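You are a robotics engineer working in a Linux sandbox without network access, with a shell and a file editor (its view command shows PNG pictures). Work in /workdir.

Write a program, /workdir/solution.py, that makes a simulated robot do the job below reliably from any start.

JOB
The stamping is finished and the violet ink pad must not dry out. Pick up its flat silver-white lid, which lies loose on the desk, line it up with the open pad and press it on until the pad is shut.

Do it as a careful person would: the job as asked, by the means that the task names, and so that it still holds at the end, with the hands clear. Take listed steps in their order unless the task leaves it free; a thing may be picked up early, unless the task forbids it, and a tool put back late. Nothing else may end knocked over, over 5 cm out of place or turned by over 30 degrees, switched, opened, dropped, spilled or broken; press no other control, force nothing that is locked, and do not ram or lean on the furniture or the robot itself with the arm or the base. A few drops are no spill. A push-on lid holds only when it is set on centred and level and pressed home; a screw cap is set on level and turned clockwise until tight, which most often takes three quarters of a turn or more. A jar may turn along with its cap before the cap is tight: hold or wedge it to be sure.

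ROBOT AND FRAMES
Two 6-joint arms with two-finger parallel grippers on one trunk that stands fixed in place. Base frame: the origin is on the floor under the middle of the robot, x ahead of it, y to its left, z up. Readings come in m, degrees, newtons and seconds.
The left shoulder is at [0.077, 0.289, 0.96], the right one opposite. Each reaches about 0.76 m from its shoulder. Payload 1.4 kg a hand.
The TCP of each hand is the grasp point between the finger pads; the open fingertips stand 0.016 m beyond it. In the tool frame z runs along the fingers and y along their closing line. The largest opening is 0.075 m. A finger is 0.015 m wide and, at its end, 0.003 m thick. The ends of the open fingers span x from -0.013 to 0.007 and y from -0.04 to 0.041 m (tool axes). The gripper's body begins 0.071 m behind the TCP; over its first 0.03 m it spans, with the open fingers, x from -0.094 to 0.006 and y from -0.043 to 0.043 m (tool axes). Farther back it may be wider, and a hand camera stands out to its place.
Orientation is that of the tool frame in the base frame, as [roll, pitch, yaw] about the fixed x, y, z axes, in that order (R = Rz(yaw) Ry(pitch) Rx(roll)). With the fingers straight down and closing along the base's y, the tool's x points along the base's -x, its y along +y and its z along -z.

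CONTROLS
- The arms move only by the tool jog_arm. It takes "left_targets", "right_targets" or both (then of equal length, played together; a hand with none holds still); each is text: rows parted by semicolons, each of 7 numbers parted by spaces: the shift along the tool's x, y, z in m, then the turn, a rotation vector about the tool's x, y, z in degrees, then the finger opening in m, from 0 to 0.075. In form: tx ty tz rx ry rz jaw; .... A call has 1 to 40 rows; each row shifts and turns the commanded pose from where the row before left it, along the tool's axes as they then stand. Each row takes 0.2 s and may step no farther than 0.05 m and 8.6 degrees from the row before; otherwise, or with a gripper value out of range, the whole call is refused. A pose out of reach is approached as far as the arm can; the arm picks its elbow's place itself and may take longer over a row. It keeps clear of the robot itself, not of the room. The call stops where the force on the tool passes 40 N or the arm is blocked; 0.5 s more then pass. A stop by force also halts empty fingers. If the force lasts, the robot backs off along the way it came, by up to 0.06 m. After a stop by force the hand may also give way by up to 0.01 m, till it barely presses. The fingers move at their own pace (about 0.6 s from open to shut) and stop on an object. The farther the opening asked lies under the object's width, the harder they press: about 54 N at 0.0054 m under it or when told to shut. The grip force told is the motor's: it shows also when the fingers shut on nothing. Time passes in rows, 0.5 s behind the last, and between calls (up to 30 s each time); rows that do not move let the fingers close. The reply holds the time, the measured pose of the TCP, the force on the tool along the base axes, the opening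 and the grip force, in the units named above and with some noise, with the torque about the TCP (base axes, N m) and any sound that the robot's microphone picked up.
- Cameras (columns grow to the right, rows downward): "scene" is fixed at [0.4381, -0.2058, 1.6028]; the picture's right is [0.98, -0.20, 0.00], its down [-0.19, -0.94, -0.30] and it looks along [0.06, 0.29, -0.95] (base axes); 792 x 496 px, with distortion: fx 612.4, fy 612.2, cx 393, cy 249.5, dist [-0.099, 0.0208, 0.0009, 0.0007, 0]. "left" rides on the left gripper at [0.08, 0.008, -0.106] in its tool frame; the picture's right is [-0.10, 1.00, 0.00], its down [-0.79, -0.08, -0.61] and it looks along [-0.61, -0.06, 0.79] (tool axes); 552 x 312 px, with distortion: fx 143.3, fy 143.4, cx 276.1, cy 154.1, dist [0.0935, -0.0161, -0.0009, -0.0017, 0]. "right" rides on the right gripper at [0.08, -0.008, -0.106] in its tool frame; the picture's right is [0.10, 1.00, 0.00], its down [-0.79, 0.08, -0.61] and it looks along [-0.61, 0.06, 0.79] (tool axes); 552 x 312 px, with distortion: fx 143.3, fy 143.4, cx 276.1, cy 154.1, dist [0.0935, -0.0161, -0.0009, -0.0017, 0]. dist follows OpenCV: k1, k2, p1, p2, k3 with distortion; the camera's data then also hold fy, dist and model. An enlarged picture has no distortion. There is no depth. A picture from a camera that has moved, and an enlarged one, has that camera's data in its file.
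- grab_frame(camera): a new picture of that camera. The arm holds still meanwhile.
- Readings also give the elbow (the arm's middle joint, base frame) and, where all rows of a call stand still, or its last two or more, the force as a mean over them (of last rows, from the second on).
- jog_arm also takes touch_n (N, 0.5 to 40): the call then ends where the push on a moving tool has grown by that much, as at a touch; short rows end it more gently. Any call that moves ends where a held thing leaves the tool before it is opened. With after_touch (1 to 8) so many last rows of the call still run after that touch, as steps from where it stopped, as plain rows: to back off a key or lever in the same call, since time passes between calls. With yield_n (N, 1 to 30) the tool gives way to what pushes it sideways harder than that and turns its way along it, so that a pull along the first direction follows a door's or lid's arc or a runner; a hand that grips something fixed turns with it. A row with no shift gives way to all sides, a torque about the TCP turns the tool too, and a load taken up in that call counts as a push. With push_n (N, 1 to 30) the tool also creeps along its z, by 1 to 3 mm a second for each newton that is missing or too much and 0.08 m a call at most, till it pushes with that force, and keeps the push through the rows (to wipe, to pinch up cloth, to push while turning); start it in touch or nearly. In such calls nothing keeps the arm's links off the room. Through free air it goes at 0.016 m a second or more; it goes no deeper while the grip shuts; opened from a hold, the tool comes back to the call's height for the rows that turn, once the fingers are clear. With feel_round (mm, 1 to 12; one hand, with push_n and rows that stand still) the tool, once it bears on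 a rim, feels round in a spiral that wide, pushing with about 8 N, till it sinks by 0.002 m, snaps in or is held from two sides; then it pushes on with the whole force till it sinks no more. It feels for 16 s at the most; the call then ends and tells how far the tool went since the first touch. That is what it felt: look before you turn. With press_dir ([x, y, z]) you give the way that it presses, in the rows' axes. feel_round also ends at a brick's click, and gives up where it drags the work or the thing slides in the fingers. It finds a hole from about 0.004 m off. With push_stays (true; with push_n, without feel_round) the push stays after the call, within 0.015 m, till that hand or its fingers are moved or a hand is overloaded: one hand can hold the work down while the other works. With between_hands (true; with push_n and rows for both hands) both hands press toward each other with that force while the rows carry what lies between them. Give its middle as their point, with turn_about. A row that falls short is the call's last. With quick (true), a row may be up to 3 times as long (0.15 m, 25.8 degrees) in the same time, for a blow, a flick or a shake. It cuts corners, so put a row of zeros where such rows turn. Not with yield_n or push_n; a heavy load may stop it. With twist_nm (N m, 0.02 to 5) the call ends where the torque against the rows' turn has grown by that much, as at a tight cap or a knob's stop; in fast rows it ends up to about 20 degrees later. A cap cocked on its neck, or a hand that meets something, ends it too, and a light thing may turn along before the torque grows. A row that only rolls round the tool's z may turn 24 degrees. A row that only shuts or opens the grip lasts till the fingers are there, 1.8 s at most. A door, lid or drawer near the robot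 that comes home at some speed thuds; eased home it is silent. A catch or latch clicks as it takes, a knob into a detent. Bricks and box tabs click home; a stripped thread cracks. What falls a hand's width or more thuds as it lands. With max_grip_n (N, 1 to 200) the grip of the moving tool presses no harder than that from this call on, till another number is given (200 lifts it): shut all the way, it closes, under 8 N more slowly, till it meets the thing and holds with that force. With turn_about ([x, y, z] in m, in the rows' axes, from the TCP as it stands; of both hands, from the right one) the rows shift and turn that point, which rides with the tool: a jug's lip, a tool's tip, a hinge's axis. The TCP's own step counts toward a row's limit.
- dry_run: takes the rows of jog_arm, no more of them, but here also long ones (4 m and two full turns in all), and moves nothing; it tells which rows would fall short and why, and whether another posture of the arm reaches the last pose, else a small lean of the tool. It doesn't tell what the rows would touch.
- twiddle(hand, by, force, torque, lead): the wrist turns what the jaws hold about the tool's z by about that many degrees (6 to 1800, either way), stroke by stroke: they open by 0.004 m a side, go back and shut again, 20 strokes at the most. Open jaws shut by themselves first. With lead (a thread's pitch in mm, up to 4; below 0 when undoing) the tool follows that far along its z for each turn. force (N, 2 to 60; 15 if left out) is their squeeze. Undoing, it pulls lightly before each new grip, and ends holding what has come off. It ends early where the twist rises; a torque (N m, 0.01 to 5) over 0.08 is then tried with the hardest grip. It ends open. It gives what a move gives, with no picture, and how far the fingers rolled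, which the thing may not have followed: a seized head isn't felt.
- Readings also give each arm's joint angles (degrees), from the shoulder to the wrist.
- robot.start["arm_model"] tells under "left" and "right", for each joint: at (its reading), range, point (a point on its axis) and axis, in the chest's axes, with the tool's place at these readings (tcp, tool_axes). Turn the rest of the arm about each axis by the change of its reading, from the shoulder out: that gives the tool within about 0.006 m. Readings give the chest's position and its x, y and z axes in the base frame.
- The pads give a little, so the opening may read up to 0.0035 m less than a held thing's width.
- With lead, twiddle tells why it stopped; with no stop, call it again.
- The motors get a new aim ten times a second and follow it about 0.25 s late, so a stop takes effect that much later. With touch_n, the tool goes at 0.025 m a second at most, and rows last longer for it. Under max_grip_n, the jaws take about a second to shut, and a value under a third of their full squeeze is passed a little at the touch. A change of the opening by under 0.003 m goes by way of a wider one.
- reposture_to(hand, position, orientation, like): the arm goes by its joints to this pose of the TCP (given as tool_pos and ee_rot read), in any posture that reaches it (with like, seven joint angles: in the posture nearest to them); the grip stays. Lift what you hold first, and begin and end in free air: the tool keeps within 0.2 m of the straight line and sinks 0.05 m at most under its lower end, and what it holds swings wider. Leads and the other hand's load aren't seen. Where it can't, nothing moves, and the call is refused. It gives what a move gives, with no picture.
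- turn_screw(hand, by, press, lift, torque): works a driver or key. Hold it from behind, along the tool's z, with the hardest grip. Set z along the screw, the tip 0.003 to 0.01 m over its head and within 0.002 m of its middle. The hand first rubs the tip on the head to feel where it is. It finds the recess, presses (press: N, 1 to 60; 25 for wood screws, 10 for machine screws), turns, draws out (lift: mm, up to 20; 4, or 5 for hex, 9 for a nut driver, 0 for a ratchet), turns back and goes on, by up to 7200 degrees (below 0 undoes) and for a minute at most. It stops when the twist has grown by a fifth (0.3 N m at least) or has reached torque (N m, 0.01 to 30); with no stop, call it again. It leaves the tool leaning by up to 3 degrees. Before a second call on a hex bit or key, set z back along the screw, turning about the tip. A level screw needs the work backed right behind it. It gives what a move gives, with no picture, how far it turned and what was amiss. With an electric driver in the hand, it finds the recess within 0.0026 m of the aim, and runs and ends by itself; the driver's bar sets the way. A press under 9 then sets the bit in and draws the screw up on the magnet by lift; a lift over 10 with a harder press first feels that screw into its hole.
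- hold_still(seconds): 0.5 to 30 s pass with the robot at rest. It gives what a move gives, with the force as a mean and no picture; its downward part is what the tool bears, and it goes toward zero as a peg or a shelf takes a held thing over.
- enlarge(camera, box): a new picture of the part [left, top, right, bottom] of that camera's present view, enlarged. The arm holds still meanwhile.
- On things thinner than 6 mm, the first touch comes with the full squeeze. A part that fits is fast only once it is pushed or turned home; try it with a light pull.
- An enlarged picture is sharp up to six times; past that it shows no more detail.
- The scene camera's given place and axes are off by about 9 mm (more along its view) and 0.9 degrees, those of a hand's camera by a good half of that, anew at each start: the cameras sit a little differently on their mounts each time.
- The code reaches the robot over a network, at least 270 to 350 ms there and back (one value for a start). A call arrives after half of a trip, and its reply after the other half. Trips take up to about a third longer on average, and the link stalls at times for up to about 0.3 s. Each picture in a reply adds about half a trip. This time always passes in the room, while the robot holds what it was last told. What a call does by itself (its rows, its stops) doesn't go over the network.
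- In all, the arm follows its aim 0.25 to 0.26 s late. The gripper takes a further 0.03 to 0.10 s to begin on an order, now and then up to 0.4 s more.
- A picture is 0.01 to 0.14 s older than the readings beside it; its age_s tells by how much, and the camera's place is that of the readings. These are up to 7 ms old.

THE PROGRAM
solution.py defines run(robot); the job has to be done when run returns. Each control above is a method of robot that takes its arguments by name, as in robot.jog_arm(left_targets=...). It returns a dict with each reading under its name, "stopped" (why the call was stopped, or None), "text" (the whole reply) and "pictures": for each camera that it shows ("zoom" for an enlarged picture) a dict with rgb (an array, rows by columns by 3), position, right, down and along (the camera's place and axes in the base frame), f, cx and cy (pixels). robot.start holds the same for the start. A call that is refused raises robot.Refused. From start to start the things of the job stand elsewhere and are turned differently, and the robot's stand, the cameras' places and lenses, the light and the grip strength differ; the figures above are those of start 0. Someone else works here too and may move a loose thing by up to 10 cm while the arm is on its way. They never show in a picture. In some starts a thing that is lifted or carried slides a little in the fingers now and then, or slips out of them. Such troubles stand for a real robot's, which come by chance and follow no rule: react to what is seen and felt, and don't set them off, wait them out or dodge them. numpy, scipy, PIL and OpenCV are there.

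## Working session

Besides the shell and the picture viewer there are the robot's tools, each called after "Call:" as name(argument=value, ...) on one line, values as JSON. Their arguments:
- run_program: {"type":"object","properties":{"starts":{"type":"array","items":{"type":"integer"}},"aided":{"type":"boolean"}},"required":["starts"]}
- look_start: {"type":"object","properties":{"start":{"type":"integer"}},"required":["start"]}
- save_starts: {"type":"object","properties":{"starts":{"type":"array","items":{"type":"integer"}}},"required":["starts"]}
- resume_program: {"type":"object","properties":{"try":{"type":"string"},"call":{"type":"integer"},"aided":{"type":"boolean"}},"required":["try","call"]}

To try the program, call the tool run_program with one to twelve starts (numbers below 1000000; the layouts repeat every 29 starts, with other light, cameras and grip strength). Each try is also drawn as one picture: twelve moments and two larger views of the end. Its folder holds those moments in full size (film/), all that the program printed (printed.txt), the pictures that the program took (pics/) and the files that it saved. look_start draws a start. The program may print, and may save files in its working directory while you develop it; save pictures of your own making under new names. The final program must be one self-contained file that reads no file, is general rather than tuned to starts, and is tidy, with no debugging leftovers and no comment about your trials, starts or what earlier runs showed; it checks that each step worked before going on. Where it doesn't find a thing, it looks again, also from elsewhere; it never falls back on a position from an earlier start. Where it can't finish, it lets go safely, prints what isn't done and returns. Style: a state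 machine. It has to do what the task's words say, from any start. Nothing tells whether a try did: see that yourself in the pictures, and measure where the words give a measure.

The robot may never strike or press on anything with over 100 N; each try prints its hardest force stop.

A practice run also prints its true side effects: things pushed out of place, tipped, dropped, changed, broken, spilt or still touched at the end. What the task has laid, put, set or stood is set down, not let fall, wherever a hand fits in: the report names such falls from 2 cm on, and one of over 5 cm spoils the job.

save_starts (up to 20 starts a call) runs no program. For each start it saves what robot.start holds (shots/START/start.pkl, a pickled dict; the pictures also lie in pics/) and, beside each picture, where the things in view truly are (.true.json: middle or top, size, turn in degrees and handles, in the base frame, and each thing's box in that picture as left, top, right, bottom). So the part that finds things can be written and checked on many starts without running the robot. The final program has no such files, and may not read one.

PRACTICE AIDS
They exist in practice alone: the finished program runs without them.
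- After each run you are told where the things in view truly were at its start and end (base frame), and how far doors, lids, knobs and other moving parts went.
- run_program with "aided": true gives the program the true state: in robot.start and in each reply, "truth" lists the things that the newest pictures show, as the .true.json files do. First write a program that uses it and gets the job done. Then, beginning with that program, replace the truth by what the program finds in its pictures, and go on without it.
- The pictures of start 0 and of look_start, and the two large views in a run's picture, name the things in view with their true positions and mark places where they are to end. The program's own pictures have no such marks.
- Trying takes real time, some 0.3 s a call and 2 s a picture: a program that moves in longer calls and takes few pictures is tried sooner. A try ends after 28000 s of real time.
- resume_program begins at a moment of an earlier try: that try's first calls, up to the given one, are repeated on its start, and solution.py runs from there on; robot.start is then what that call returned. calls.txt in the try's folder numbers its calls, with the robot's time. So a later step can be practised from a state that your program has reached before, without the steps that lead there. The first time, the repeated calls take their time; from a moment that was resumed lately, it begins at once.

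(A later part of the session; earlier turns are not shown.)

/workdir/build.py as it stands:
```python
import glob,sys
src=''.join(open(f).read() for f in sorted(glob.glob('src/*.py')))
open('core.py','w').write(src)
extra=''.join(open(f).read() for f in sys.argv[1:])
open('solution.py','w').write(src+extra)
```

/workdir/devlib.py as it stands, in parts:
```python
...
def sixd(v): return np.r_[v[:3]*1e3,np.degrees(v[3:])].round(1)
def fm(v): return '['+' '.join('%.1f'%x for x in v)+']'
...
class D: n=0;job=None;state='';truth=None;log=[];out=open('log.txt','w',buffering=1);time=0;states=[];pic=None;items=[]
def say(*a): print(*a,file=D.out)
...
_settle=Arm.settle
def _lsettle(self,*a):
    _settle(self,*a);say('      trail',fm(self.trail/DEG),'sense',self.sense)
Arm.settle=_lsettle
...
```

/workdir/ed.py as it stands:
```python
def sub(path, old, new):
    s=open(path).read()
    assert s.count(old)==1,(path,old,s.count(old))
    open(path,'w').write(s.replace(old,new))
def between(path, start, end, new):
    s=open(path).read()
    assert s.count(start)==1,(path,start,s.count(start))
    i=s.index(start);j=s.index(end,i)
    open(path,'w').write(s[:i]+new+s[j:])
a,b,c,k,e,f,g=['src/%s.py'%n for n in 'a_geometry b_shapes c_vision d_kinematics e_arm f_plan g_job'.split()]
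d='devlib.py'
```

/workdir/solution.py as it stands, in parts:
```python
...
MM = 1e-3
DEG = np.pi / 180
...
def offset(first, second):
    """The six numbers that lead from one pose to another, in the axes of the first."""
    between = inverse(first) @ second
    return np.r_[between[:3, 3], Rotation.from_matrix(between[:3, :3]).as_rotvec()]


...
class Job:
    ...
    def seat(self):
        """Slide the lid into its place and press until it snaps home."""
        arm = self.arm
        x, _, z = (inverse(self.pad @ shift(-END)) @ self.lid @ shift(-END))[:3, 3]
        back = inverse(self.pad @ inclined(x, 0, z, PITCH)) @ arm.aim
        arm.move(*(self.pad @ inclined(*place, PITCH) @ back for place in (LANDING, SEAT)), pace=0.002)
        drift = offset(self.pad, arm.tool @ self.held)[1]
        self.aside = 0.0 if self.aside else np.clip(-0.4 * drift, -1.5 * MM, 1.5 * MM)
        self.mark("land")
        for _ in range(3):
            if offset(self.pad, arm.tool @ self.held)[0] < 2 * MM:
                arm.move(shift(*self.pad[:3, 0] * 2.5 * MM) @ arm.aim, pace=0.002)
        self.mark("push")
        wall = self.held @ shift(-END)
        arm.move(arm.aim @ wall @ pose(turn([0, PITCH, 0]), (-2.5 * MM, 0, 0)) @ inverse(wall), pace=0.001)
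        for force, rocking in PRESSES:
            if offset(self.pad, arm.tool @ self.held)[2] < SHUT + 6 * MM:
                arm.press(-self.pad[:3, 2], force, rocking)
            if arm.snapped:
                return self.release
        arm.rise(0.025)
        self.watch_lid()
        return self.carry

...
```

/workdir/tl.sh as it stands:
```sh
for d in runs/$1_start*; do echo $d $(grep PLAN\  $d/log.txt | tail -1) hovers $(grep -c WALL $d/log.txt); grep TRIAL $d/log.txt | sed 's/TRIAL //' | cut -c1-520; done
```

```bash
cd /workdir && python3 - <<'EOF'
from ed import *
sub(d,"_settle(self,*a);say('      trail',fm(self.trail/DEG),'sense',self.sense)","_settle(self,*a);say('      trail',fm(self.trail/DEG),'sense',self.sense,'arr',fm(sixd(offset(a[0]@D.job.held,self.tool@D.job.held))[:3]) if D.job.held is not None else '')")
sub(g,"[0] < 2 * MM:","[0] < 1.5 * MM:")
EOF
python3 build.py devlib.py && python3 -c "import ast;ast.parse(open('solution.py').read())"
```

```text
(no output)
```

Call:
run_program(starts=[3,4,13,15,21,26,27,0,22,7,18,19], aided=true)

```text
start 3: the program ran to its end; ended at 380 s after 199 calls; force stops 0; side effects: none; picture: runs/027_start3/film.png
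truly, at the start (base frame, m): violet ink pad middle [0.377, -0.003, 0.766], turned -90.0 degrees; lid of the violet ink pad middle [0.48, 0.08, 0.766], turned -90.0 degrees; teal smile stamp middle [0.503, -0.123, 0.782], turned -90.0 degrees; cover of the teal stamp middle [0.503, -0.123, 0.763], turned -90.0 degrees; pink wink stamp middle [0.538, -0.115, 0.782], turned -50.0 degrees; cover of the pink stamp middle [0.538, -0.115, 0.763], turned -50.0 degrees; cream heart stamp middle [0.571, -0.109, 0.782], turned -100.0 degrees; half stamped sheet middle [0.523, -0.241, 0.76], its own corners [[0.363, -0.155, 0.76], [0.389, -0.364, 0.76], [0.684, -0.327, 0.76], [0.658, -0.119, 0.761]], 100% lying open; cover of the cream stamp middle [0.571, -0.109, 0.763], turned -100.0 degrees
truly, at the end (base frame, m): violet ink pad middle [0.377, -0.003, 0.766], turned -90.0 degrees; half stamped sheet middle [0.523, -0.241, 0.76], its own corners [[0.363, -0.155, 0.76], [0.389, -0.364, 0.76], [0.684, -0.327, 0.76], [0.658, -0.119, 0.761]], 100% lying open; lid of the violet ink pad middle [0.48, 0.08, 0.766], turned -90.0 degrees; teal smile stamp middle [0.503, -0.123, 0.782], turned -90.0 degrees; cover of the teal stamp middle [0.503, -0.123, 0.763], turned -90.0 degrees; pink wink stamp middle [0.538, -0.115, 0.782], turned -50.0 degrees
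Not done: the lid could not be pressed home on the pad.
SP (shut left t30 a-5 h1 s0.46) approach <the pad is not where it was> recover SP (shut left t30 a-5 h1 s0.46) approach <the pad is not where it was> recover SP (shut left t30 a-5 h1 s0.46) approach <the pad is not where it was> recover SP (shut left t30 a-5 h1 s0.46) approach <the pad is not where it was> recover SP (shut left t30 a-5 h1 s0.46) approach <the pad is not where it was> recover SP (shut left t30 a-5 h1 s0.46) approach <the pad is not where it was> recover SP (shut left t30 a-5 h1 s0.46) approach <the pad is not where it was> recover SP (shut left t30 a-5 h1 s0.46) approach <the pad is not where it was> recover SP (shut left t30 a-5 h1 s0.46) approach <the pad is not where it was> recover SP (shut left t30 a-5 h1 s0.46) approach <the pad is not where it was> recover SP (shut left t30 a-5 h1 s0.46) approach <the pad is not where it was> recover SP (shut left t30 a-5 h1 s0.46) approach <the pad is not where it was> recover SP (shut left t30 a-5 h1 s0.46) approach <the pad is not where it was> recover SP (shut left t30 a-5 h1 s0.46) approach <the pad is not where it was> recover withdraw t=380

start 4: the program ran to its end; ended at 105 s after 54 calls; force stops 0; side effects: none; picture: runs/027_start4/film.png
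truly, at the start (base frame, m): violet ink pad middle [0.54, -0.07, 0.766], turned 158.0 degrees; lid of the violet ink pad middle [0.48, 0.03, 0.766], turned -90.0 degrees; teal smile stamp middle [0.503, -0.173, 0.782], turned -90.0 degrees; cover of the teal stamp middle [0.503, -0.173, 0.763], turned -90.0 degrees; pink wink stamp middle [0.538, -0.165, 0.782], turned -50.0 degrees; cover of the pink stamp middle [0.538, -0.165, 0.763], turned -50.0 degrees; cream heart stamp middle [0.571, -0.159, 0.782], turned -100.0 degrees; half stamped sheet middle [0.523, -0.291, 0.76], its own corners [[0.363, -0.205, 0.76], [0.389, -0.414, 0.76], [0.684, -0.377, 0.76], [0.658, -0.169, 0.761]], 100% lying open; cover of the cream stamp middle [0.571, -0.159, 0.763], turned -100.0 degrees
truly, at the end (base frame, m): violet ink pad middle [0.542, -0.068, 0.766], turned 156.0 degrees; teal smile stamp middle [0.503, -0.173, 0.782], turned -90.0 degrees; cover of the teal stamp middle [0.503, -0.173, 0.763], turned -90.0 degrees; half stamped sheet middle [0.523, -0.291, 0.76], its own corners [[0.363, -0.205, 0.76], [0.389, -0.414, 0.76], [0.684, -0.377, 0.76], [0.658, -0.169, 0.761]], 100% lying open; pink wink stamp middle [0.538, -0.165, 0.782], turned -50.0 degrees; cover of the pink stamp middle [0.538, -0.165, 0.763], turned -50.0 degrees; cream heart stamp middle [0.571, -0.159, 0.782], turned -100.0 degrees
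The pad is shut.
SP (shut right t30 a-5 h68 s0.44) AG CAS <snap> release withdraw t=105

start 13: the program ran to its end; ended at 140 s after 71 calls; force stops 0; side effects: none; picture: runs/027_start13/film.png
truly, at the start (base frame, m): violet ink pad middle [0.473, -0.007, 0.766], turned -167.0 degrees; lid of the violet ink pad middle [0.53, 0.13, 0.766], turned -90.0 degrees; teal smile stamp middle [0.553, -0.073, 0.782], turned -90.0 degrees; cover of the teal stamp middle [0.553, -0.073, 0.763], turned -90.0 degrees; pink wink stamp middle [0.588, -0.065, 0.782], turned -50.0 degrees; cover of the pink stamp middle [0.588, -0.065, 0.763], turned -50.0 degrees; half stamped sheet middle [0.573, -0.191, 0.76], its own corners [[0.413, -0.105, 0.76], [0.439, -0.314, 0.76], [0.734, -0.277, 0.76], [0.708, -0.069, 0.761]], 100% lying open; cream heart stamp middle [0.621, -0.059, 0.782], turned -100.0 degrees; cover of the cream stamp middle [0.621, -0.059, 0.763], turned -100.0 degrees
truly, at the end (base frame, m): violet ink pad middle [0.478, -0.011, 0.766], turned -167.0 degrees; lid of the violet ink pad middle [0.475, -0.012, 0.77], turned -167.0 degrees
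The pad is shut.
SP (shut left t30 a-5 h-77 s0.44) AG CAS <snap> release withdraw t=139

start 15: the program ran to its end; ended at 113 s after 58 calls; force stops 0; side effects: none; picture: runs/027_start15/film.png
truly, at the start (base frame, m): violet ink pad middle [0.436, -0.056, 0.766], turned -13.0 degrees; teal smile stamp middle [0.503, -0.123, 0.782], turned -90.0 degrees; cover of the teal stamp middle [0.503, -0.123, 0.763], turned -90.0 degrees; lid of the violet ink pad middle [0.48, 0.08, 0.766], turned -90.0 degrees; pink wink stamp middle [0.538, -0.115, 0.782], turned -50.0 degrees; cover of the pink stamp middle [0.538, -0.115, 0.763], turned -50.0 degrees; half stamped sheet middle [0.523, -0.241, 0.76], its own corners [[0.363, -0.155, 0.76], [0.389, -0.364, 0.76], [0.684, -0.327, 0.76], [0.658, -0.119, 0.761]], 100% lying open; cream heart stamp middle [0.571, -0.109, 0.782], turned -100.0 degrees; cover of the cream stamp middle [0.571, -0.109, 0.763], turned -100.0 degrees
truly, at the end (base frame, m): violet ink pad middle [0.437, -0.06, 0.766], turned -13.0 degrees; lid of the violet ink pad middle [0.44, -0.061, 0.77], turned 167.0 degrees; half stamped sheet middle [0.523, -0.241, 0.76], its own corners [[0.363, -0.155, 0.76], [0.389, -0.364, 0.76], [0.684, -0.327, 0.76], [0.658, -0.119, 0.761]], 100% lying open; teal smile stamp middle [0.503, -0.123, 0.782], turned -90.0 degrees; cover of the teal stamp middle [0.503, -0.123, 0.763], turned -90.0 degrees; pink wink stamp middle [0.538, -0.115, 0.782], turned -50.0 degrees; cover of the pink stamp middle [0.538, -0.115, 0.763], turned -50.0 degrees
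The pad is shut.
SP (shut left t30 a-5 h-104 s0.43) AG CAS <snap> release withdraw t=113

start 21: the program ran to its end; ended at 791 s after 407 calls; force stops 0; side effects: none; picture: runs/027_start21/film.png
truly, at the start (base frame, m): violet ink pad middle [0.554, -0.016, 0.766], turned -76.0 degrees; lid of the violet ink pad middle [0.53, 0.08, 0.766], turned -90.0 degrees; teal smile stamp middle [0.553, -0.123, 0.782], turned -90.0 degrees; pink wink stamp middle [0.588, -0.115, 0.782], turned -50.0 degrees; half stamped sheet middle [0.573, -0.241, 0.76], its own corners [[0.413, -0.155, 0.76], [0.439, -0.364, 0.76], [0.734, -0.327, 0.76], [0.708, -0.119, 0.761]], 100% lying open; cream heart stamp middle [0.621, -0.109, 0.782], turned -100.0 degrees
truly, at the end (base frame, m): violet ink pad middle [0.554, -0.016, 0.766], turned -76.0 degrees; lid of the violet ink pad middle [0.536, 0.109, 0.766], turned -94.0 degrees; teal smile stamp middle [0.553, -0.123, 0.782], turned -90.0 degrees; half stamped sheet middle [0.573, -0.241, 0.76], its own corners [[0.413, -0.155, 0.76], [0.439, -0.364, 0.76], [0.734, -0.327, 0.76], [0.708, -0.119, 0.761]], 100% lying open
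Not done: the lid could not be pressed home on the pad.
SP (relay left t30 a-5 h-1 s0.46) AG put_back SP (relay left t30 a-5 h-4 s0.46) AG put_back SP (relay left t30 a-5 h-4 s0.46) AG put_back SP (relay left t30 a-5 h-4 s0.46) AG put_back SP (relay left t30 a-5 h-4 s0.46) AG put_back SP (relay left t30 a-5 h-4 s0.46) AG put_back SP (relay left t30 a-5 h-4 s0.46) AG put_back SP (relay left t30 a-5 h-4 s0.46) AG put_back SP (relay left t30 a-5 h-4 s0.46) AG put_back SP (relay left t30 a-5 h-4 s0.46) AG put_back SP (relay left t30 a-5 h-4 s0.46) AG put_back SP (relay left t30 a-5 h-4 s0.46) AG put_back SP (relay left t30 a-5 h-4 s0.46) AG put_back SP (relay left t30 a-5 h-4 s0.46) AG put_back withdraw t=790

start 26: the program ran to its end; ended at 108 s after 56 calls; force stops 0; side effects: none; picture: runs/027_start26/film.png
truly, at the start (base frame, m): violet ink pad middle [0.451, 0.022, 0.766], turned 99.0 degrees; teal smile stamp middle [0.553, -0.073, 0.782], turned -90.0 degrees; lid of the violet ink pad middle [0.53, 0.13, 0.766], turned -90.0 degrees; cover of the teal stamp middle [0.553, -0.073, 0.763], turned -90.0 degrees; pink wink stamp middle [0.588, -0.065, 0.782], turned -50.0 degrees; cover of the pink stamp middle [0.588, -0.065, 0.763], turned -50.0 degrees; half stamped sheet middle [0.573, -0.191, 0.76], its own corners [[0.413, -0.105, 0.76], [0.439, -0.314, 0.76], [0.734, -0.277, 0.76], [0.708, -0.069, 0.761]], 100% lying open; cream heart stamp middle [0.621, -0.059, 0.782], turned -100.0 degrees; cover of the cream stamp middle [0.621, -0.059, 0.763], turned -100.0 degrees
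truly, at the end (base frame, m): violet ink pad middle [0.452, 0.02, 0.766], turned 98.0 degrees; lid of the violet ink pad middle [0.452, 0.022, 0.77], turned -82.0 degrees
The pad is shut.
SP (shut left t30 a-5 h9 s0.46) AG CAS <snap> release withdraw t=108

start 27: the program ran to its end; ended at 104 s after 55 calls; force stops 0; side effects: none; picture: runs/027_start27/film.png
truly, at the start (base frame, m): violet ink pad middle [0.428, -0.042, 0.766], turned 93.0 degrees; teal smile stamp middle [0.553, -0.123, 0.782], turned -90.0 degrees; cover of the teal stamp middle [0.553, -0.123, 0.763], turned -90.0 degrees; pink wink stamp middle [0.588, -0.115, 0.782], turned -50.0 degrees; lid of the violet ink pad middle [0.53, 0.08, 0.766], turned -90.0 degrees; cover of the pink stamp middle [0.588, -0.115, 0.763], turned -50.0 degrees; half stamped sheet middle [0.573, -0.241, 0.76], its own corners [[0.413, -0.155, 0.76], [0.439, -0.364, 0.76], [0.734, -0.327, 0.76], [0.708, -0.119, 0.761]], 100% lying open; cream heart stamp middle [0.621, -0.109, 0.782], turned -100.0 degrees; cover of the cream stamp middle [0.621, -0.109, 0.763], turned -100.0 degrees
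truly, at the end (base frame, m): violet ink pad middle [0.431, -0.045, 0.766], turned 93.0 degrees; lid of the violet ink pad middle [0.431, -0.042, 0.77], turned -87.0 degrees; teal smile stamp middle [0.553, -0.123, 0.782], turned -90.0 degrees; half stamped sheet middle [0.573, -0.241, 0.76], its own corners [[0.413, -0.155, 0.76], [0.439, -0.364, 0.76], [0.734, -0.327, 0.76], [0.708, -0.119, 0.761]], 100% lying open
The pad is shut.
SP (shut left t30 a-5 h4 s0.46) AG CAS <snap> release withdraw t=104

start 0: the program ran to its end; ended at 187 s after 91 calls; force stops 0; side effects: none; picture: runs/027_start0/film.png
truly, at the start (base frame, m): violet ink pad middle [0.657, -0.058, 0.766], turned 33.0 degrees; lid of the violet ink pad middle [0.53, 0.03, 0.766], turned -90.0 degrees; teal smile stamp middle [0.553, -0.173, 0.782], turned -90.0 degrees; pink wink stamp middle [0.588, -0.165, 0.782], turned -50.0 degrees; half stamped sheet middle [0.573, -0.291, 0.76], its own corners [[0.413, -0.205, 0.76], [0.439, -0.414, 0.76], [0.734, -0.377, 0.76], [0.708, -0.169, 0.761]], 100% lying open; cream heart stamp middle [0.621, -0.159, 0.782], turned -100.0 degrees; cover of the cream stamp middle [0.621, -0.159, 0.763], turned -100.0 degrees
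truly, at the end (base frame, m): violet ink pad middle [0.627, -0.04, 0.766], turned 52.0 degrees; teal smile stamp middle [0.553, -0.173, 0.782], turned -90.0 degrees; cover of the teal stamp middle [0.553, -0.173, 0.763], turned -90.0 degrees; half stamped sheet middle [0.573, -0.291, 0.76], its own corners [[0.413, -0.205, 0.76], [0.439, -0.414, 0.76], [0.734, -0.377, 0.76], [0.708, -0.169, 0.761]], 100% lying open
The pad is shut.
SP (fetch left t50 a-41 h-38 s-0.35) approach plan (fetch left t49 a-41 h-38 s-0.01) approach fetch SP (shut left t42 a-30 h-38 s0.13) AG CAS <snap> release withdraw t=186

start 22: the program ran to its end; ended at 182 s after 90 calls; force stops 0; side effects: none; picture: runs/027_start22/film.png
truly, at the start (base frame, m): violet ink pad middle [0.572, -0.029, 0.766], turned 100.0 degrees; lid of the violet ink pad middle [0.58, 0.08, 0.766], turned -90.0 degrees; teal smile stamp middle [0.603, -0.123, 0.782], turned -90.0 degrees; cover of the teal stamp middle [0.603, -0.123, 0.763], turned -90.0 degrees; pink wink stamp middle [0.638, -0.115, 0.782], turned -50.0 degrees; cover of the pink stamp middle [0.638, -0.115, 0.763], turned -50.0 degrees; half stamped sheet middle [0.623, -0.241, 0.76], its own corners [[0.463, -0.155, 0.76], [0.489, -0.364, 0.76], [0.784, -0.327, 0.76], [0.758, -0.119, 0.761]], 100% lying open; cream heart stamp middle [0.671, -0.109, 0.782], turned -100.0 degrees; cover of the cream stamp middle [0.671, -0.109, 0.763], turned -100.0 degrees
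truly, at the end (base frame, m): violet ink pad middle [0.574, -0.028, 0.766], turned 100.0 degrees
The pad is shut.
SP (relay left t36 a-5 h0 s0.42) AG put_back SP (shut left t42 a-30 h10 s0.14) AG CAS <snap> release withdraw t=182

start 7: the program ran to its end; ended at 441 s after 213 calls; force stops 0; side effects: none; picture: runs/027_start7/film.png
truly, at the start (base frame, m): violet ink pad middle [0.418, -0.048, 0.766], turned 28.0 degrees; teal smile stamp middle [0.503, -0.123, 0.782], turned -90.0 degrees; pink wink stamp middle [0.538, -0.115, 0.782], turned -50.0 degrees; lid of the violet ink pad middle [0.48, 0.08, 0.766], turned -90.0 degrees; cream heart stamp middle [0.571, -0.109, 0.782], turned -100.0 degrees; half stamped sheet middle [0.523, -0.241, 0.76], its own corners [[0.363, -0.155, 0.76], [0.389, -0.364, 0.76], [0.684, -0.327, 0.76], [0.658, -0.119, 0.761]], 100% lying open
truly, at the end (base frame, m): violet ink pad middle [0.405, -0.043, 0.766], turned 28.0 degrees; lid of the violet ink pad middle [0.407, -0.042, 0.77], turned -152.0 degrees; half stamped sheet middle [0.523, -0.241, 0.76], its own corners [[0.363, -0.155, 0.76], [0.389, -0.364, 0.76], [0.684, -0.327, 0.76], [0.658, -0.119, 0.761]], 100% lying open; teal smile stamp middle [0.503, -0.123, 0.782], turned -90.0 degrees; cover of the teal stamp middle [0.503, -0.123, 0.763], turned -90.0 degrees; pink wink stamp middle [0.538, -0.115, 0.782], turned -50.0 degrees; cover of the pink stamp middle [0.538, -0.115, 0.763], turned -50.0 degrees
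The pad is shut.
SP (shut left t30 a-5 h-62 s0.44) AG CAS CAS CAS carry align carry put_back SP (shut left t30 a-5 h-62 s0.44) AG CAS <snap> release withdraw t=440

start 18: the program ran to its end; ended at 101 s after 52 calls; force stops 0; side effects: none; picture: runs/027_start18/film.png
truly, at the start (base frame, m): violet ink pad middle [0.437, -0.053, 0.766], turned 68.0 degrees; lid of the violet ink pad middle [0.53, 0.08, 0.766], turned -90.0 degrees; teal smile stamp middle [0.553, -0.123, 0.782], turned -90.0 degrees; cover of the teal stamp middle [0.553, -0.123, 0.763], turned -90.0 degrees; pink wink stamp middle [0.588, -0.115, 0.782], turned -50.0 degrees; cover of the pink stamp middle [0.588, -0.115, 0.763], turned -50.0 degrees; half stamped sheet middle [0.573, -0.241, 0.76], its own corners [[0.413, -0.155, 0.76], [0.439, -0.364, 0.76], [0.734, -0.327, 0.76], [0.708, -0.119, 0.761]], 100% lying open; cream heart stamp middle [0.621, -0.109, 0.782], turned -100.0 degrees; cover of the cream stamp middle [0.621, -0.109, 0.763], turned -100.0 degrees
truly, at the end (base frame, m): violet ink pad middle [0.439, -0.056, 0.766], turned 67.0 degrees; lid of the violet ink pad middle [0.44, -0.054, 0.77], turned -113.0 degrees; teal smile stamp middle [0.553, -0.123, 0.782], turned -90.0 degrees; half stamped sheet middle [0.573, -0.241, 0.76], its own corners [[0.413, -0.155, 0.76], [0.439, -0.364, 0.76], [0.734, -0.327, 0.76], [0.708, -0.119, 0.761]], 100% lying open
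The pad is shut.
SP (shut left t30 a-5 h-22 s0.46) AG CAS <snap> release withdraw t=101

start 19: the program ran to its end; ended at 103 s after 53 calls; force stops 0; side effects: none; picture: runs/027_start19/film.png
truly, at the start (base frame, m): violet ink pad middle [0.442, -0.058, 0.766], turned -127.0 degrees; lid of the violet ink pad middle [0.53, 0.08, 0.766], turned -90.0 degrees; teal smile stamp middle [0.553, -0.123, 0.782], turned -90.0 degrees; cover of the teal stamp middle [0.553, -0.123, 0.763], turned -90.0 degrees; pink wink stamp middle [0.588, -0.115, 0.782], turned -50.0 degrees; cover of the pink stamp middle [0.588, -0.115, 0.763], turned -50.0 degrees; half stamped sheet middle [0.573, -0.241, 0.76], its own corners [[0.413, -0.155, 0.76], [0.439, -0.364, 0.76], [0.734, -0.327, 0.76], [0.708, -0.119, 0.761]], 100% lying open; cream heart stamp middle [0.621, -0.109, 0.782], turned -100.0 degrees; cover of the cream stamp middle [0.621, -0.109, 0.763], turned -100.0 degrees
truly, at the end (base frame, m): violet ink pad middle [0.444, -0.061, 0.766], turned -128.0 degrees; lid of the violet ink pad middle [0.443, -0.063, 0.77], turned -128.0 degrees; teal smile stamp middle [0.553, -0.123, 0.782], turned -90.0 degrees; half stamped sheet middle [0.573, -0.241, 0.76], its own corners [[0.413, -0.155, 0.76], [0.439, -0.364, 0.76], [0.734, -0.327, 0.76], [0.708, -0.119, 0.761]], 100% lying open
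The pad is shut.
SP (shut left t30 a-5 h-37 s0.45) AG CAS <snap> release withdraw t=102
```

```bash
cd /workdir && sh tl.sh 027 | cut -c1-420; head -24 runs/027_start3/log.txt | cut -c1-170; grep -v trail runs/027_start21/log.txt | head -36 | cut -c1-170
```

```text
runs/027_start0 PLAN shut left t42 a-30 h-38 s0.13 hovers 8
tip7.1 | hov[-8.1 -0.3 17.3 0.1 -2.1 -0.1] T[-10.4 -0.1 18.0 2.0] F1 p0 | land[3.9 -0.6 7.3 -3.0] T[-0.6 -1.5 9.0 3.0] F3 p1 | push[3.9 -0.6 7.3 -3.0] T[-0.6 -1.5 9.0 3.0] F3 p1 | lev[4.2 -0.5 6.4 -1.5] T[-0.8 -2.9 8.0 2.0] F2 p2 | fail[6.0 -0.1 5.8 -1.2] T[0.0 -2.3 7.0 2.0] F2 p4 | SNAP[4.3 -0.6 2.8 -0.9] T[-0.4 -0.1 4.0 0.0] F-2 p3
runs/027_start13 PLAN shut left t30 a-5 h-77 s0.44 hovers 14
tip7.1 | hov[-6.2 -0.8 17.8 0.0 -2.5 0.4] T[-5.8 -0.5 17.0 3.0] F0 p0 | land[-0.0 2.3 5.8 -2.7] T[-0.7 -0.6 6.0 3.0] F2 p3 | push[1.7 3.3 5.8 -2.7] T[0.3 -0.8 6.0 3.0] F1 p4 | lev[3.6 4.4 4.6 -1.0] T[0.5 0.1 5.0 1.0] F2 p6 | SNAP[3.5 4.1 3.4 -0.4] T[0.3 -0.8 4.0 0.0] F1 p6
runs/027_start15 PLAN shut left t30 a-5 h-104 s0.43 hovers 7
tip7.9 | hov[-5.3 -0.3 18.4 0.2 -2.4 0.3] T[-6.5 -0.7 18.0 2.0] F1 p0 | land[-1.7 0.5 5.2 -2.5] T[0.3 0.8 6.0 2.0] F1 p1 | push[2.8 2.5 5.2 -2.5] T[0.3 0.8 6.0 2.0] F2 p3 | lev[3.5 3.1 4.7 -0.6] T[0.3 0.8 5.0 1.0] F2 p4 | SNAP[3.1 2.5 3.3 -0.4] T[0.3 0.8 4.0 0.0] F3 p4
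runs/027_start18 PLAN shut left t30 a-5 h-22 s0.46 hovers 5
tip6.7 | hov[-7.8 0.2 18.0 0.2 -2.3 0.2] T[-8.0 -1.2 18.0 3.0] F1 p0 | land[2.6 0.3 6.5 -2.7] T[-0.8 -0.5 8.0 3.0] F3 p3 | push[2.6 0.3 6.5 -2.7] T[-0.8 -0.5 8.0 3.0] F3 p3 | lev[3.5 0.1 3.6 -0.9] T[0.1 -0.1 5.0 1.0] F2 p4 | SNAP[2.7 -2.3 2.6 -0.4] T[0.1 -0.1 4.0 0.0] F2 p4
runs/027_start19 PLAN shut left t30 a-5 h-37 s0.45 hovers 5
tip7.4 | hov[-7.5 -0.6 17.6 -0.0 -2.6 -0.0] T[-9.0 -0.7 19.0 3.0] F1 p0 | land[0.1 1.2 4.9 -2.8] T[0.4 0.1 6.0 3.0] F2 p1 | push[4.5 0.9 5.2 -3.1] T[0.4 0.1 6.0 3.0] F2 p3 | lev[4.2 0.2 4.3 -1.1] T[-1.0 0.3 6.0 1.0] F2 p4 | SNAP[4.7 0.5 3.3 -0.7] T[0.4 0.1 4.0 0.0] F-0 p4
runs/027_start21 PLAN relay left t30 a-5 h-4 s0.46 hovers 0
runs/027_start22 PLAN shut left t42 a-30 h10 s0.14 hovers 7
tip8.1 | hov[-7.2 0.2 16.7 0.3 -2.4 0.2] T[-10.5 1.6 18.0 2.0] F0 p0 | land[1.0 -0.7 5.5 -2.6] T[-2.6 0.2 6.0 2.0] F2 p1 | push[2.7 0.1 5.7 -2.6] T[-0.6 -0.2 6.0 2.0] F1 p2 | lev[3.1 -0.5 4.2 -0.6] T[-0.6 -0.2 5.0 0.0] F1 p1 | SNAP[3.9 -1.8 3.8 -0.5] T[-0.6 -0.2 4.0 0.0] F1 p2
runs/027_start26 PLAN shut left t30 a-5 h9 s0.46 hovers 7
tip8.5 | hov[-7.5 0.3 17.4 0.4 -2.4 0.3] T[-7.7 -0.1 18.0 2.0] F0 p0 | land[1.6 -0.2 4.7 -2.6] T[0.5 0.7 6.0 2.0] F2 p1 | push[1.6 -0.2 4.7 -2.6] T[0.5 0.7 6.0 2.0] F2 p1 | lev[1.6 -2.5 4.0 -0.7] T[0.3 -0.3 5.0 1.0] F2 p2 | SNAP[1.3 -2.2 2.9 -0.4] T[0.3 -0.3 4.0 0.0] F1 p2
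runs/027_start27 PLAN shut left t30 a-5 h4 s0.46 hovers 6
tip8.0 | hov[-6.8 -0.6 17.1 0.1 -2.6 0.1] T[-7.9 0.1 17.0 3.0] F0 p0 | land[0.6 -0.6 5.5 -2.8] T[-0.9 -0.3 6.0 3.0] F2 p1 | push[3.2 -1.8 5.7 -2.8] T[0.1 -0.3 6.0 3.0] F2 p3 | lev[4.0 -2.5 4.4 -0.7] T[0.2 0.7 5.0 1.0] F1 p4 | SNAP[3.8 -2.6 3.2 -0.3] T[0.1 -0.3 4.0 0.0] F2 p4
runs/027_start3 PLAN shut left t30 a-5 h1 s0.46 hovers 0
runs/027_start4 PLAN shut right t30 a-5 h68 s0.44 hovers 5
tip7.7 | hov[-6.4 -0.6 17.8 0.1 -2.4 0.2] T[-7.1 -0.8 19.0 3.0] F1 p0 | land[-0.1 -0.7 5.7 -2.8] T[0.2 -0.1 6.0 3.0] F1 p1 | push[2.4 -1.7 5.6 -2.8] T[-0.2 0.9 6.0 3.0] F1 p3 | lev[3.5 -2.9 4.9 -0.8] T[0.2 -0.1 5.0 1.0] F1 p4 | SNAP[3.0 -2.6 3.3 -0.5] T[0.1 -0.1 4.0 0.0] F3 p4
runs/027_start7 PLAN shut left t30 a-5 h-62 s0.44 hovers 52
tip6.8 | hov[-6.9 -2.6 17.4 -0.2 -2.8 -0.1] T[-8.5 -3.4 19.0 2.0] F0 p0 | land[1.9 1.0 8.5 -3.3] T[-4.5 -2.3 10.0 3.0] F2 p4 | push[1.9 1.0 8.5 -3.3] T[-4.5 -2.3 10.0 3.0] F2 p4 | lev[3.3 1.9 5.4 -1.5] T[-2.7 -0.9 7.0 1.0] F2 p4 | fail[4.0 1.9 5.9 -1.2] T[-2.7 -0.9 7.0 1.0] F3 p4 | fail[5.2 2.0 5.2 -1.6] T[-0.9 -1.8 7.0 1.0] F1 p4
tip6.0 | hov[-7.3 -1.9 19.2 -0.1 -2.6 -0.2] T[-9.4 -3.0 21.0 2.0] F1 p0 | land[1.8 1.4 6.4 -3.1] T[-4.0 -1.3 8.0 3.0] F3 p2 | push[1.8 1.4 6.4 -3.1] T[-4.0 -1.3 8.0 3.0] F3 p2 | lev[4.1 2.7 5.2 -1.6] T[-2.7 -0.9 7.0 1.0] F2 p4 | fail[6.4 4.0 4.7 -1.7] T[0.0 -0.1 6.0 2.0] F1 p4 | fail[5.6 2.6 2.5 -1.7] T[0.5 0.8 4.0 1.0] F-0 p3
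tip5.1 | hov[-8.1 -0.2 18.2 -0.0 -2.7 0.0] T[-9.4 -0.7 20.0 2.0] F1 p0 | land[2.7 1.0 6.7 -3.2] T[-0.9 -1.8 9.0 3.0] F2 p1 | push[2.7 1.0 6.7 -3.2] T[-0.9 -1.8 9.0 3.0] F2 p1 | lev[5.0 2.1 5.7 -1.5] T[0.5 -1.4 7.0 1.0] F2 p3 | fail[5.0 2.7 4.4 -1.4] T[0.0 -0.1 6.0 2.0] F1 p3 | fail[5.2 2.8 3.8 -1.7] T[0.5 0.8 5.0 0.0] F-0 p3
tip8.1 | hov[-7.6 -1.9 17.9 -0.3 -2.6 -0.0] T[-9.4 -3.0 19.0 2.0] F0 p0 | land[3.1 1.3 7.3 -3.1] T[-1.8 -1.4 8.0 2.0] F2 p2 | push[3.1 1.3 7.3 -3.1] T[-1.8 -1.4 8.0 2.0] F2 p2 | lev[5.1 2.4 6.6 -1.5] T[-0.4 -1.0 7.0 1.0] F2 p4 | fail[5.8 3.0 5.1 -1.3] T[0.0 -0.1 6.0 2.0] F1 p4 | SNAP[5.0 4.0 2.7 -1.5] T[0.1 -0.1 4.0 0.0] F-0 p3
SURVEY t=0
   1 lid [461.2 103.8 733.9 0.8 2.0 0.6] s0.81 n241  vio(377 -3 766 y0 t0) lid(480 80 766 y0 t0)
   2 pad [359.4 18.1 733.1 0.9 0.4 0.6] s0.73 n98  vio(377 -3 766 y0 t0) lid(480 80 766 y0 t0)
PLAN t=5
   PLAN shut left t30 a-5 h1 s0.46
APPROACH t=5
   CAL True [2.8 3.5 1.3 -0.0 0.1 0.4]
   3 pad [373.4 -22.0 769.3 -1.1 -2.5 -3.0] s0.81 n101  vio(377 -3 766 y0 t0) lid(480 80 766 y0 t0)
   UPSET the pad is not where it was
RECOVER t=21
   FINGERS gap 74.9 room 59 F [-1.0 1.3 -1.2]
SURVEY t=28
   4 lid [461.3 103.8 733.4 0.8 1.9 0.6] s0.81 n241 tip [-276.6 162.5 236.0 2.3] vio(377 -3 766 y0 t0) lid(480 80 766 y0 t0)
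   5 pad [359.4 18.1 733.1 0.9 0.4 0.6] s0.73 n98  vio(377 -3 766 y0 t0) lid(480 80 766 y0 t0)
PLAN t=33
   PLAN shut left t30 a-5 h1 s0.46
APPROACH t=33
   6 pad [373.7 -21.9 769.5 -1.1 -2.5 -3.0] s0.82 n101  vio(377 -3 766 y0 t0) lid(480 80 766 y0 t0)
   UPSET the pad is not where it was
RECOVER t=49
   FINGERS gap 74.9 room 59 F [1.0 1.0 -0.4]
SURVEY t=55
   7 lid [461.1 103.8 734.1 0.8 2.0 0.6] s0.80 n241 tip [-275.4 160.6 234.2 2.3] vio(377 -3 766 y0 t0) lid(480 80 766 y0 t0)
   8 pad [359.3 18.2 733.4 0.8 0.5 0.6] s0.73 n98  vio(377 -3 766 y0 t0) lid(480 80 766 y0 t0)
SURVEY t=0
   1 lid [533.5 76.8 767.5 -0.7 -0.9 -0.6] s0.91 n266  vio(554 -16 766 y14 t0) lid(530 80 766 y0 t0)
   2 pad [555.5 -21.9 773.1 -0.3 -1.5 13.8] s0.87 n98  vio(554 -16 766 y14 t0) lid(530 80 766 y0 t0)
PLAN t=5
   PLAN relay left t30 a-5 h-1 s0.46
APPROACH t=5
   CAL True [-2.7 -1.8 7.0 -0.0 0.0 0.1]
   3 lid [530.3 76.6 758.8 -1.5 0.3 3.5] s0.81 n242 tip [-25.8 0.8 82.0 30.7] vio(554 -16 766 y14 t0) lid(530 80 766 y0 t0)
   4 lid [530.6 76.3 757.9 -1.9 0.8 3.2] s0.79 n242 tip [-26.8 0.3 82.6 31.1] vio(554 -16 766 y14 t0) lid(530 80 766 y0 t0)
GRASP t=21
   5 lid [531.8 77.2 758.5 -2.1 0.1 3.3] s0.80 n241 tip [-4.9 -4.4 65.3 30.1] vio(554 -16 766 y14 t0) lid(530 80 766 y0 t0)
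   6 lid [531.5 77.7 758.6 -1.7 0.7 3.4] s0.78 n242 tip [-4.5 -2.3 35.3 30.8] vio(554 -16 766 y14 t0) lid(530 80 766 y0 t0)
   7 lid [531.1 78.5 759.2 -1.4 0.5 3.7] s0.76 n242 tip [-4.5 -2.2 12.0 30.1] vio(554 -16 766 y14 t0) lid(530 80 766 y0 t0)
   8 lid [531.4 78.7 759.0 -1.4 0.4 3.8] s0.76 n242 tip [-5.2 0.1 9.0 29.9] vio(554 -16 766 y14 t0) lid(530 80 766 y0 t0)
   FINGERS gap 58.5 room 57 F [1.5 -0.9 0.8]
   9 lid [531.2 79.5 759.5 -1.4 0.4 3.8] s0.77 n221 tip [-5.2 -0.1 8.7 29.9] 
   10 lid [524.7 83.3 787.6 -0.7 1.8 3.8] s0.80 n221 tip [-5.3 -0.1 8.7 29.9] 
PUT_BACK t=47
   FINGERS gap 74.5 room 62 F [-4.0 1.8 1.4]
SURVEY t=56
   11 lid [536.5 103.9 768.3 -0.6 -0.8 -4.2] s0.92 n265 tip [-351.6 128.4 218.3 -0.5] vio(554 -16 766 y14 t0) lid(533 107 766 y-4 t0)
   12 pad [555.5 -21.9 773.0 -0.3 -1.5 13.8] s0.87 n98  vio(554 -16 766 y14 t0) lid(533 107 766 y-4 t0)
PLAN t=63
   PLAN relay left t30 a-5 h-4 s0.46
APPROACH t=63
   13 lid [533.4 103.4 757.2 -1.7 0.8 -0.4] s0.80 n242 tip [-29.1 -2.1 81.2 31.1] vio(554 -16 766 y14 t0) lid(533 107 766 y-4 t0)
   14 lid [533.3 103.4 757.2 -1.8 0.8 -0.4] s0.80 n242 tip [-29.1 -2.2 81.0 31.1] vio(554 -16 766 y14 t0) lid(533 107 766 y-4 t0)
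GRASP t=79
   15 lid [534.3 104.6 757.7 -1.7 0.8 -0.2] s0.81 n242 tip [-7.3 -2.0 57.7 29.6] vio(554 -16 766 y14 t0) lid(533 107 766 y-4 t0)
   16 lid [534.3 105.2 758.2 -1.6 0.7 -0.1] s0.80 n242 tip [-5.6 -0.7 32.6 30.0] vio(554 -16 766 y14 t0) lid(533 107 766 y-4 t0)
   17 lid [534.4 105.8 758.6 -1.4 0.4 0.0] s0.75 n242 tip [-6.3 -0.3 9.2 29.6] vio(554 -16 766 y14 t0) lid(533 107 766 y-4 t0)
   18 lid [534.3 105.4 758.8 -1.8 0.4 -0.4] s0.75 n242 tip [-5.0 0.4 8.6 30.2] vio(554 -16 766 y14 t0) lid(533 107 766 y-4 t0)
   FINGERS gap 58.5 room 62 F [-0.8 0.1 0.2]
   19 lid [534.1 106.1 759.0 -1.4 0.5 0.1] s0.78 n221 tip [-5.1 -0.1 8.3 30.2] 
   20 lid [527.8 109.6 786.3 -0.6 2.0 0.1] s0.80 n221 tip [-5.1 -0.1 8.3 30.2] 
PUT_BACK t=103
```

```bash
cd /workdir && grep -v "lid \[" runs/027_start7/log.txt | grep -v TRIAL | cut -c1-150 | sed 's/trail.*sense/sense/' | head -120
```

```text
SURVEY t=0
   2 pad [430.7 -47.3 736.3 0.1 0.5 -61.7] s0.84 n98  vio(418 -48 766 y118 t0) lid(480 80 766 y0 t0)
PLAN t=5
   PLAN shut left t30 a-5 h-62 s0.44
APPROACH t=5
   CAL True [1.3 -1.7 -1.6 -0.1 -0.1 -0.1]
   3 pad [414.8 -41.7 755.7 -2.4 2.1 -62.9] s0.83 n100  vio(418 -48 766 y118 t0) lid(480 80 766 y0 t0)
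   4 pad [414.7 -41.6 755.9 -2.4 2.2 -63.0] s0.81 n100  vio(418 -48 766 y118 t0) lid(480 80 766 y0 t0)
GRASP t=29
      sense [-1  1  1 -1 -1 -1] arr 
      sense [-1  1  1 -1 -1 -1] arr 
      sense [-1  1  1 -1 -1 -1] arr 
      sense [-1  1  1 -1 -1 -1] arr 
      sense [-1  1  1 -1 -1 -1] arr 
   FINGERS gap 58.4 room 68 F [-2.4 1.4 0.3]
CARRY t=60
   15 pad [416.0 -43.1 756.2 -2.5 2.1 -62.9] s0.79 n42 WALL [-3.5 -1.3 43.7 0.3 -0.4 0.8] T[-4.0 -1.3 44.0 0.0] 
ALIGN t=69
      sense [ 1  1 -1 -1  1  1] arr [-4.8 -2.0 -4.3]
   16 pad [416.7 -43.5 756.2 -2.5 2.2 -62.8] s0.77 n34 WALL [-6.0 -3.9 31.8 -0.4 1.0 -0.1] T[-5.9 -4.8 31.0 2.0] 
      sense [ 1  1 -1 -1  1  1] arr [-2.8 -1.4 -1.4]
   17 pad [417.0 -43.9 756.1 -2.5 2.1 -62.9] s0.79 n32 WALL [-3.3 -3.4 26.7 -0.1 0.5 -0.1] T[-3.2 -4.0 26.0 1.0] 
      sense [ 1  1 -1 -1  1  1] arr [-0.3 0.0 -0.1]
   18 pad [417.0 -43.3 756.4 -2.5 2.1 -62.9] s0.77 n34 WALL [-0.4 -1.9 27.5 -0.1 0.2 0.4] T[-0.9 -1.8 27.0 1.0] 
      sense [ 1  1 -1 -1  1  1] arr [-1.7 0.1 -1.4]
   19 pad [417.1 -43.5 756.6 -2.5 2.2 -62.9] s0.84 n24 WALL [-9.1 -1.4 14.8 -0.2 -2.2 -0.1] T[-10.3 -2.5 17.0 2.0] 
      sense [ 1  1 -1 -1  1  1] arr [-0.1 -0.8 -0.6]
   20 pad [417.0 -43.6 756.6 -2.5 2.2 -62.9] s0.84 n27 WALL [-7.2 -2.4 15.3 -0.3 -2.5 -0.1] T[-8.5 -3.4 18.0 2.0] 
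      sense [ 1  1 -1 -1  1  1] arr [0.8 0.9 0.1]
   21 pad [417.2 -43.4 756.4 -2.5 2.1 -62.9] s0.86 n26 WALL [-6.8 -0.9 16.1 0.1 -2.5 -0.1] T[-8.5 -1.2 19.0 2.0] 
      sense [ 1  1 -1 -1  1  1] arr [0.0 0.0 -0.5]
   22 pad [417.1 -43.4 756.5 -2.5 2.1 -62.9] s0.83 n26 WALL [-7.4 -1.6 16.0 0.2 -2.2 0.2] T[-8.9 -2.1 19.0 2.0] 
      sense [ 1  1 -1 -1  1  1] arr [0.0 0.2 1.2]
   23 pad [417.3 -43.5 756.6 -2.5 2.2 -63.0] s0.86 n26 WALL [-7.5 -1.6 17.4 -0.1 -2.3 -0.1] T[-8.9 -2.1 20.0 2.0] 
      sense [ 1  1 -1 -1  1  1] arr [-0.3 -0.4 -0.2]
   24 pad [417.1 -43.3 756.4 -2.5 2.1 -62.9] s0.82 n26 WALL [-7.7 -2.0 15.4 -0.2 -2.5 -0.2] T[-9.4 -3.0 19.0 2.0] 
      sense [ 1  1 -1 -1  1  1] arr [-0.2 0.1 -1.6]
   25 pad [417.1 -43.4 756.5 -2.5 2.1 -62.9] s0.81 n25 WALL [-7.6 -1.7 14.2 -0.1 -2.6 0.0] T[-8.9 -2.1 18.0 2.0] 
      sense [ 1  1 -1 -1  1  1] arr [-0.4 -0.2 0.3]
   26 pad [417.1 -43.4 756.6 -2.5 2.2 -62.9] s0.84 n26 WALL [-7.8 -1.6 16.4 0.1 -2.2 -0.0] T[-8.9 -2.1 19.0 2.0] 
      sense [ 1  1 -1 -1  1  1] arr [0.2 0.2 1.2]
   27 pad [417.2 -43.4 756.5 -2.5 2.1 -62.9] s0.81 n26 WALL [-7.2 -1.4 17.4 0.2 -2.3 -0.1] T[-8.9 -2.1 20.0 2.0] 
      sense [ 1  1 -1 -1  1  1] arr [0.1 -1.2 -0.3]
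   28 pad [417.0 -43.6 756.6 -2.5 2.2 -62.9] s0.82 n27 WALL [-6.9 -2.5 15.1 -0.2 -2.8 -0.1] T[-8.5 -3.4 19.0 2.0] 
SEAT t=124
CARRY t=141
   31 pad [414.8 -41.4 757.5 -2.5 2.2 -62.8] s0.79 n40 WALL [-0.4 -2.1 35.9 0.1 0.6 0.2] T[-0.9 -1.8 37.0 1.0] 
ALIGN t=149
      sense [ 1  1 -1 -1  1  1] arr [0.2 0.0 -0.8]
   32 pad [414.2 -42.2 757.2 -2.5 2.2 -62.9] s0.78 n38 WALL [-0.7 -0.7 35.3 -0.2 0.2 0.1] T[-0.9 -1.8 36.0 1.0] 
      sense [ 1  1 -1 -1  1  1] arr [-0.9 0.2 -0.4]
   33 pad [415.2 -42.9 756.5 -2.5 2.2 -63.0] s0.78 n34 WALL [-2.1 -1.8 28.2 0.3 0.2 0.1] T[-2.2 -2.2 28.0 1.0] 
      sense [ 1  1 -1 -1  1  1] arr [1.2 1.2 1.3]
   34 pad [414.6 -42.4 757.2 -2.5 2.2 -62.9] s0.77 n36 WALL [2.1 -0.2 28.1 0.3 -0.1 0.1] T[1.8 -1.0 29.0 0.0] 
      sense [ 1  1 -1 -1  1  1] arr [-0.3 -0.8 0.3]
   35 pad [414.5 -42.3 757.1 -2.5 2.2 -62.9] s0.85 n27 WALL [-7.6 -2.5 16.8 -0.5 -2.1 -0.1] T[-9.9 -3.8 20.0 2.0] 
      sense [ 1  1 -1 -1  1  1] arr [-1.3 -0.5 -0.9]
   36 pad [414.4 -42.4 757.1 -2.5 2.2 -62.9] s0.85 n26 WALL [-8.2 -2.4 15.3 0.0 -2.5 0.0] T[-9.9 -3.8 19.0 2.0] 
      sense [ 1  1 -1 -1  1  1] arr [0.7 0.9 2.0]
   37 pad [414.4 -42.2 757.0 -2.5 2.2 -62.9] s0.76 n28 WALL [-6.5 -0.8 18.3 0.1 -2.5 -0.3] T[-8.9 -2.1 22.0 2.0] 
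      sense [ 1  1 -1 -1  1  1] arr [0.6 0.3 0.9]
   38 pad [414.6 -42.3 757.1 -2.5 2.2 -62.9] s0.77 n28 WALL [-6.1 -1.2 17.5 -0.1 -2.5 0.1] T[-8.1 -2.5 21.0 2.0] 
      sense [ 1  1 -1 -1  1  1] arr [-0.3 -1.3 -0.9]
   39 pad [414.4 -42.3 757.0 -2.5 2.2 -62.9] s0.83 n27 WALL [-7.3 -2.8 15.1 -0.1 -2.4 -0.1] T[-9.0 -4.3 19.0 2.0] 
      sense [ 1  1 -1 -1  1  1] arr [-0.3 0.2 -1.3]
   40 pad [414.4 -42.4 757.1 -2.5 2.2 -62.9] s0.83 n26 WALL [-7.8 -2.0 15.3 -0.0 -2.4 0.3] T[-9.4 -3.0 19.0 2.0] 
      sense [ 1  1 -1 -1  1  1] arr [-0.5 -0.3 -0.9]
   41 pad [414.4 -42.4 757.2 -2.5 2.2 -62.9] s0.85 n26 WALL [-8.1 -2.2 15.6 -0.0 -2.3 -0.0] T[-9.9 -3.8 19.0 2.0] 
      sense [ 1  1 -1 -1  1  1] arr [0.5 -0.4 0.3]
   42 pad [414.5 -42.4 757.2 -2.5 2.2 -62.9] s0.86 n26 WALL [-6.5 -2.2 16.5 -0.2 -2.2 -0.3] T[-8.5 -3.4 20.0 2.0] 
      sense [ 1  1 -1 -1  1  1] arr [0.3 -0.2 -0.6]
   43 pad [414.4 -42.4 757.1 -2.5 2.2 -62.9] s0.87 n26 WALL [-6.6 -2.0 15.5 -0.1 -2.4 0.0] T[-8.5 -3.4 19.0 2.0] 
      sense [ 1  1 -1 -1  1  1] arr [-0.2 -0.0 1.0]
   44 pad [414.5 -42.3 757.1 -2.5 2.2 -62.9] s0.84 n26 WALL [-7.3 -1.7 17.0 -0.1 -2.6 -0.2] T[-9.4 -3.0 21.0 2.0] 
SEAT t=203
CARRY t=221
   47 pad [409.0 -36.6 757.9 -2.4 2.1 -62.6] s0.78 n44 WALL [6.5 1.1 37.5 -0.3 1.1 -0.1] T[5.9 0.2 38.0 2.0] 
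ALIGN t=228
      sense [ 1  1 -1 -1  1  1] arr [0.1 0.3 -0.9]
   48 pad [407.9 -37.9 756.9 -2.4 2.1 -62.8] s0.79 n40 WALL [-1.1 0.4 36.1 0.0 0.4 0.2] T[-2.2 -0.0 36.0 1.0] 
      sense [ 1  1 -1 -1  1  1] arr [-0.1 0.3 -0.0]
   49 pad [408.2 -38.5 756.6 -2.4 2.1 -62.8] s0.78 n36 WALL [-1.0 -1.5 27.6 0.1 -0.1 0.1] T[-1.8 -1.4 28.0 0.0] 
      sense [ 1  1 -1 -1  1  1] arr [0.5 0.1 0.4]
   50 pad [408.2 -38.1 756.7 -2.4 2.1 -62.8] s0.77 n36 WALL [0.5 -1.7 28.0 0.1 0.1 0.0] T[0.0 -2.3 29.0 0.0] 
      sense [ 1  1 -1 -1  1  1] arr [-0.6 1.2 -0.4]
   51 pad [408.2 -38.1 756.7 -2.4 2.1 -62.8] s0.82 n27 WALL [-8.0 -0.2 16.0 -0.0 -2.7 0.0] T[-9.4 -0.7 20.0 2.0] 
SEAT t=244
CARRY t=261
   54 pad [402.3 -34.6 757.5 -2.3 2.2 -62.8] s0.79 n57 WALL [17.3 4.0 44.4 0.3 -0.5 0.2] T[16.7 3.5 46.0 0.0] 
ALIGN t=269
      sense [ 1  1 -1 -1  1  1] arr [-0.2 -0.6 1.1]
   55 pad [402.2 -35.2 756.4 -2.3 2.2 -62.8] s0.81 n42 WALL [-0.8 -1.2 37.7 -0.3 0.3 -0.4] T[-1.4 -2.7 38.0 1.0] 
      sense [ 1  1 -1 -1  1  1] arr [-0.0 -0.5 -1.1]
   56 pad [403.2 -35.9 755.7 -2.3 2.2 -62.7] s0.78 n36 WALL [-1.7 -2.6 27.6 -0.2 0.1 -0.2] T[-1.8 -3.6 27.0 1.0] 
      sense [ 1  1 -1 -1  1  1] arr [-0.0 -0.2 -0.6]
   57 pad [403.4 -36.1 755.7 -2.3 2.2 -62.7] s0.78 n36 WALL [-0.5 -2.1 26.9 0.1 0.2 0.0] T[-0.5 -3.2 27.0 1.0] 
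      sense [ 1  1 -1 -1  1  1] arr [-0.5 0.5 0.1]
   58 pad [403.4 -36.0 755.6 -2.3 2.2 -62.7] s0.81 n26 WALL [-7.5 -1.6 16.3 0.2 -2.5 0.2] T[-8.9 -2.1 19.0 2.0] 
CARRY t=285
PUT_BACK t=285
   FINGERS gap 74.6 room 73 F [-1.9 0.5 0.5]
SURVEY t=296
   60 pad [416.4 -39.2 736.6 -0.1 0.4 -61.6] s0.84 n98  vio(404 -40 766 y118 t0) lid(490 72 766 y0 t0)
PLAN t=302
   PLAN shut left t30 a-5 h-62 s0.44
APPROACH t=302
   61 pad [401.0 -33.5 754.4 -2.5 2.2 -62.8] s0.83 n99  vio(404 -40 766 y118 t0) lid(490 72 766 y0 t0)
   62 pad [401.0 -33.4 754.5 -2.6 2.3 -62.8] s0.82 n99  vio(404 -40 766 y118 t0) lid(490 72 766 y0 t0)
GRASP t=325
      sense [ 1  1  1 -1  1  1] arr 
      sense [ 1  1  1 -1  1  1] arr 
      sense [ 1  1  1 -1  1  1] arr 
      sense [ 1  1  1 -1  1  1] arr 
   FINGERS gap 58.4 room 65 F [-1.0 1.1 0.3]
CARRY t=350
   72 pad [401.6 -34.7 757.4 -2.3 2.4 -62.8] s0.78 n48 WALL [9.4 0.5 42.4 0.2 -0.8 0.7] T[9.0 -0.3 44.0 0.0] 
ALIGN t=360
      sense [ 1  1 -1 -1  1  1] arr [-6.4 -0.6 -5.2]
   73 pad [402.1 -35.0 756.5 -2.3 2.4 -62.7] s0.79 n34 WALL [-7.1 -2.5 32.2 -0.4 1.0 0.0] T[-7.6 -3.9 32.0 2.0] 
      sense [ 1  1 -1 -1  1  1] arr [-1.4 -0.6 -1.3]
```

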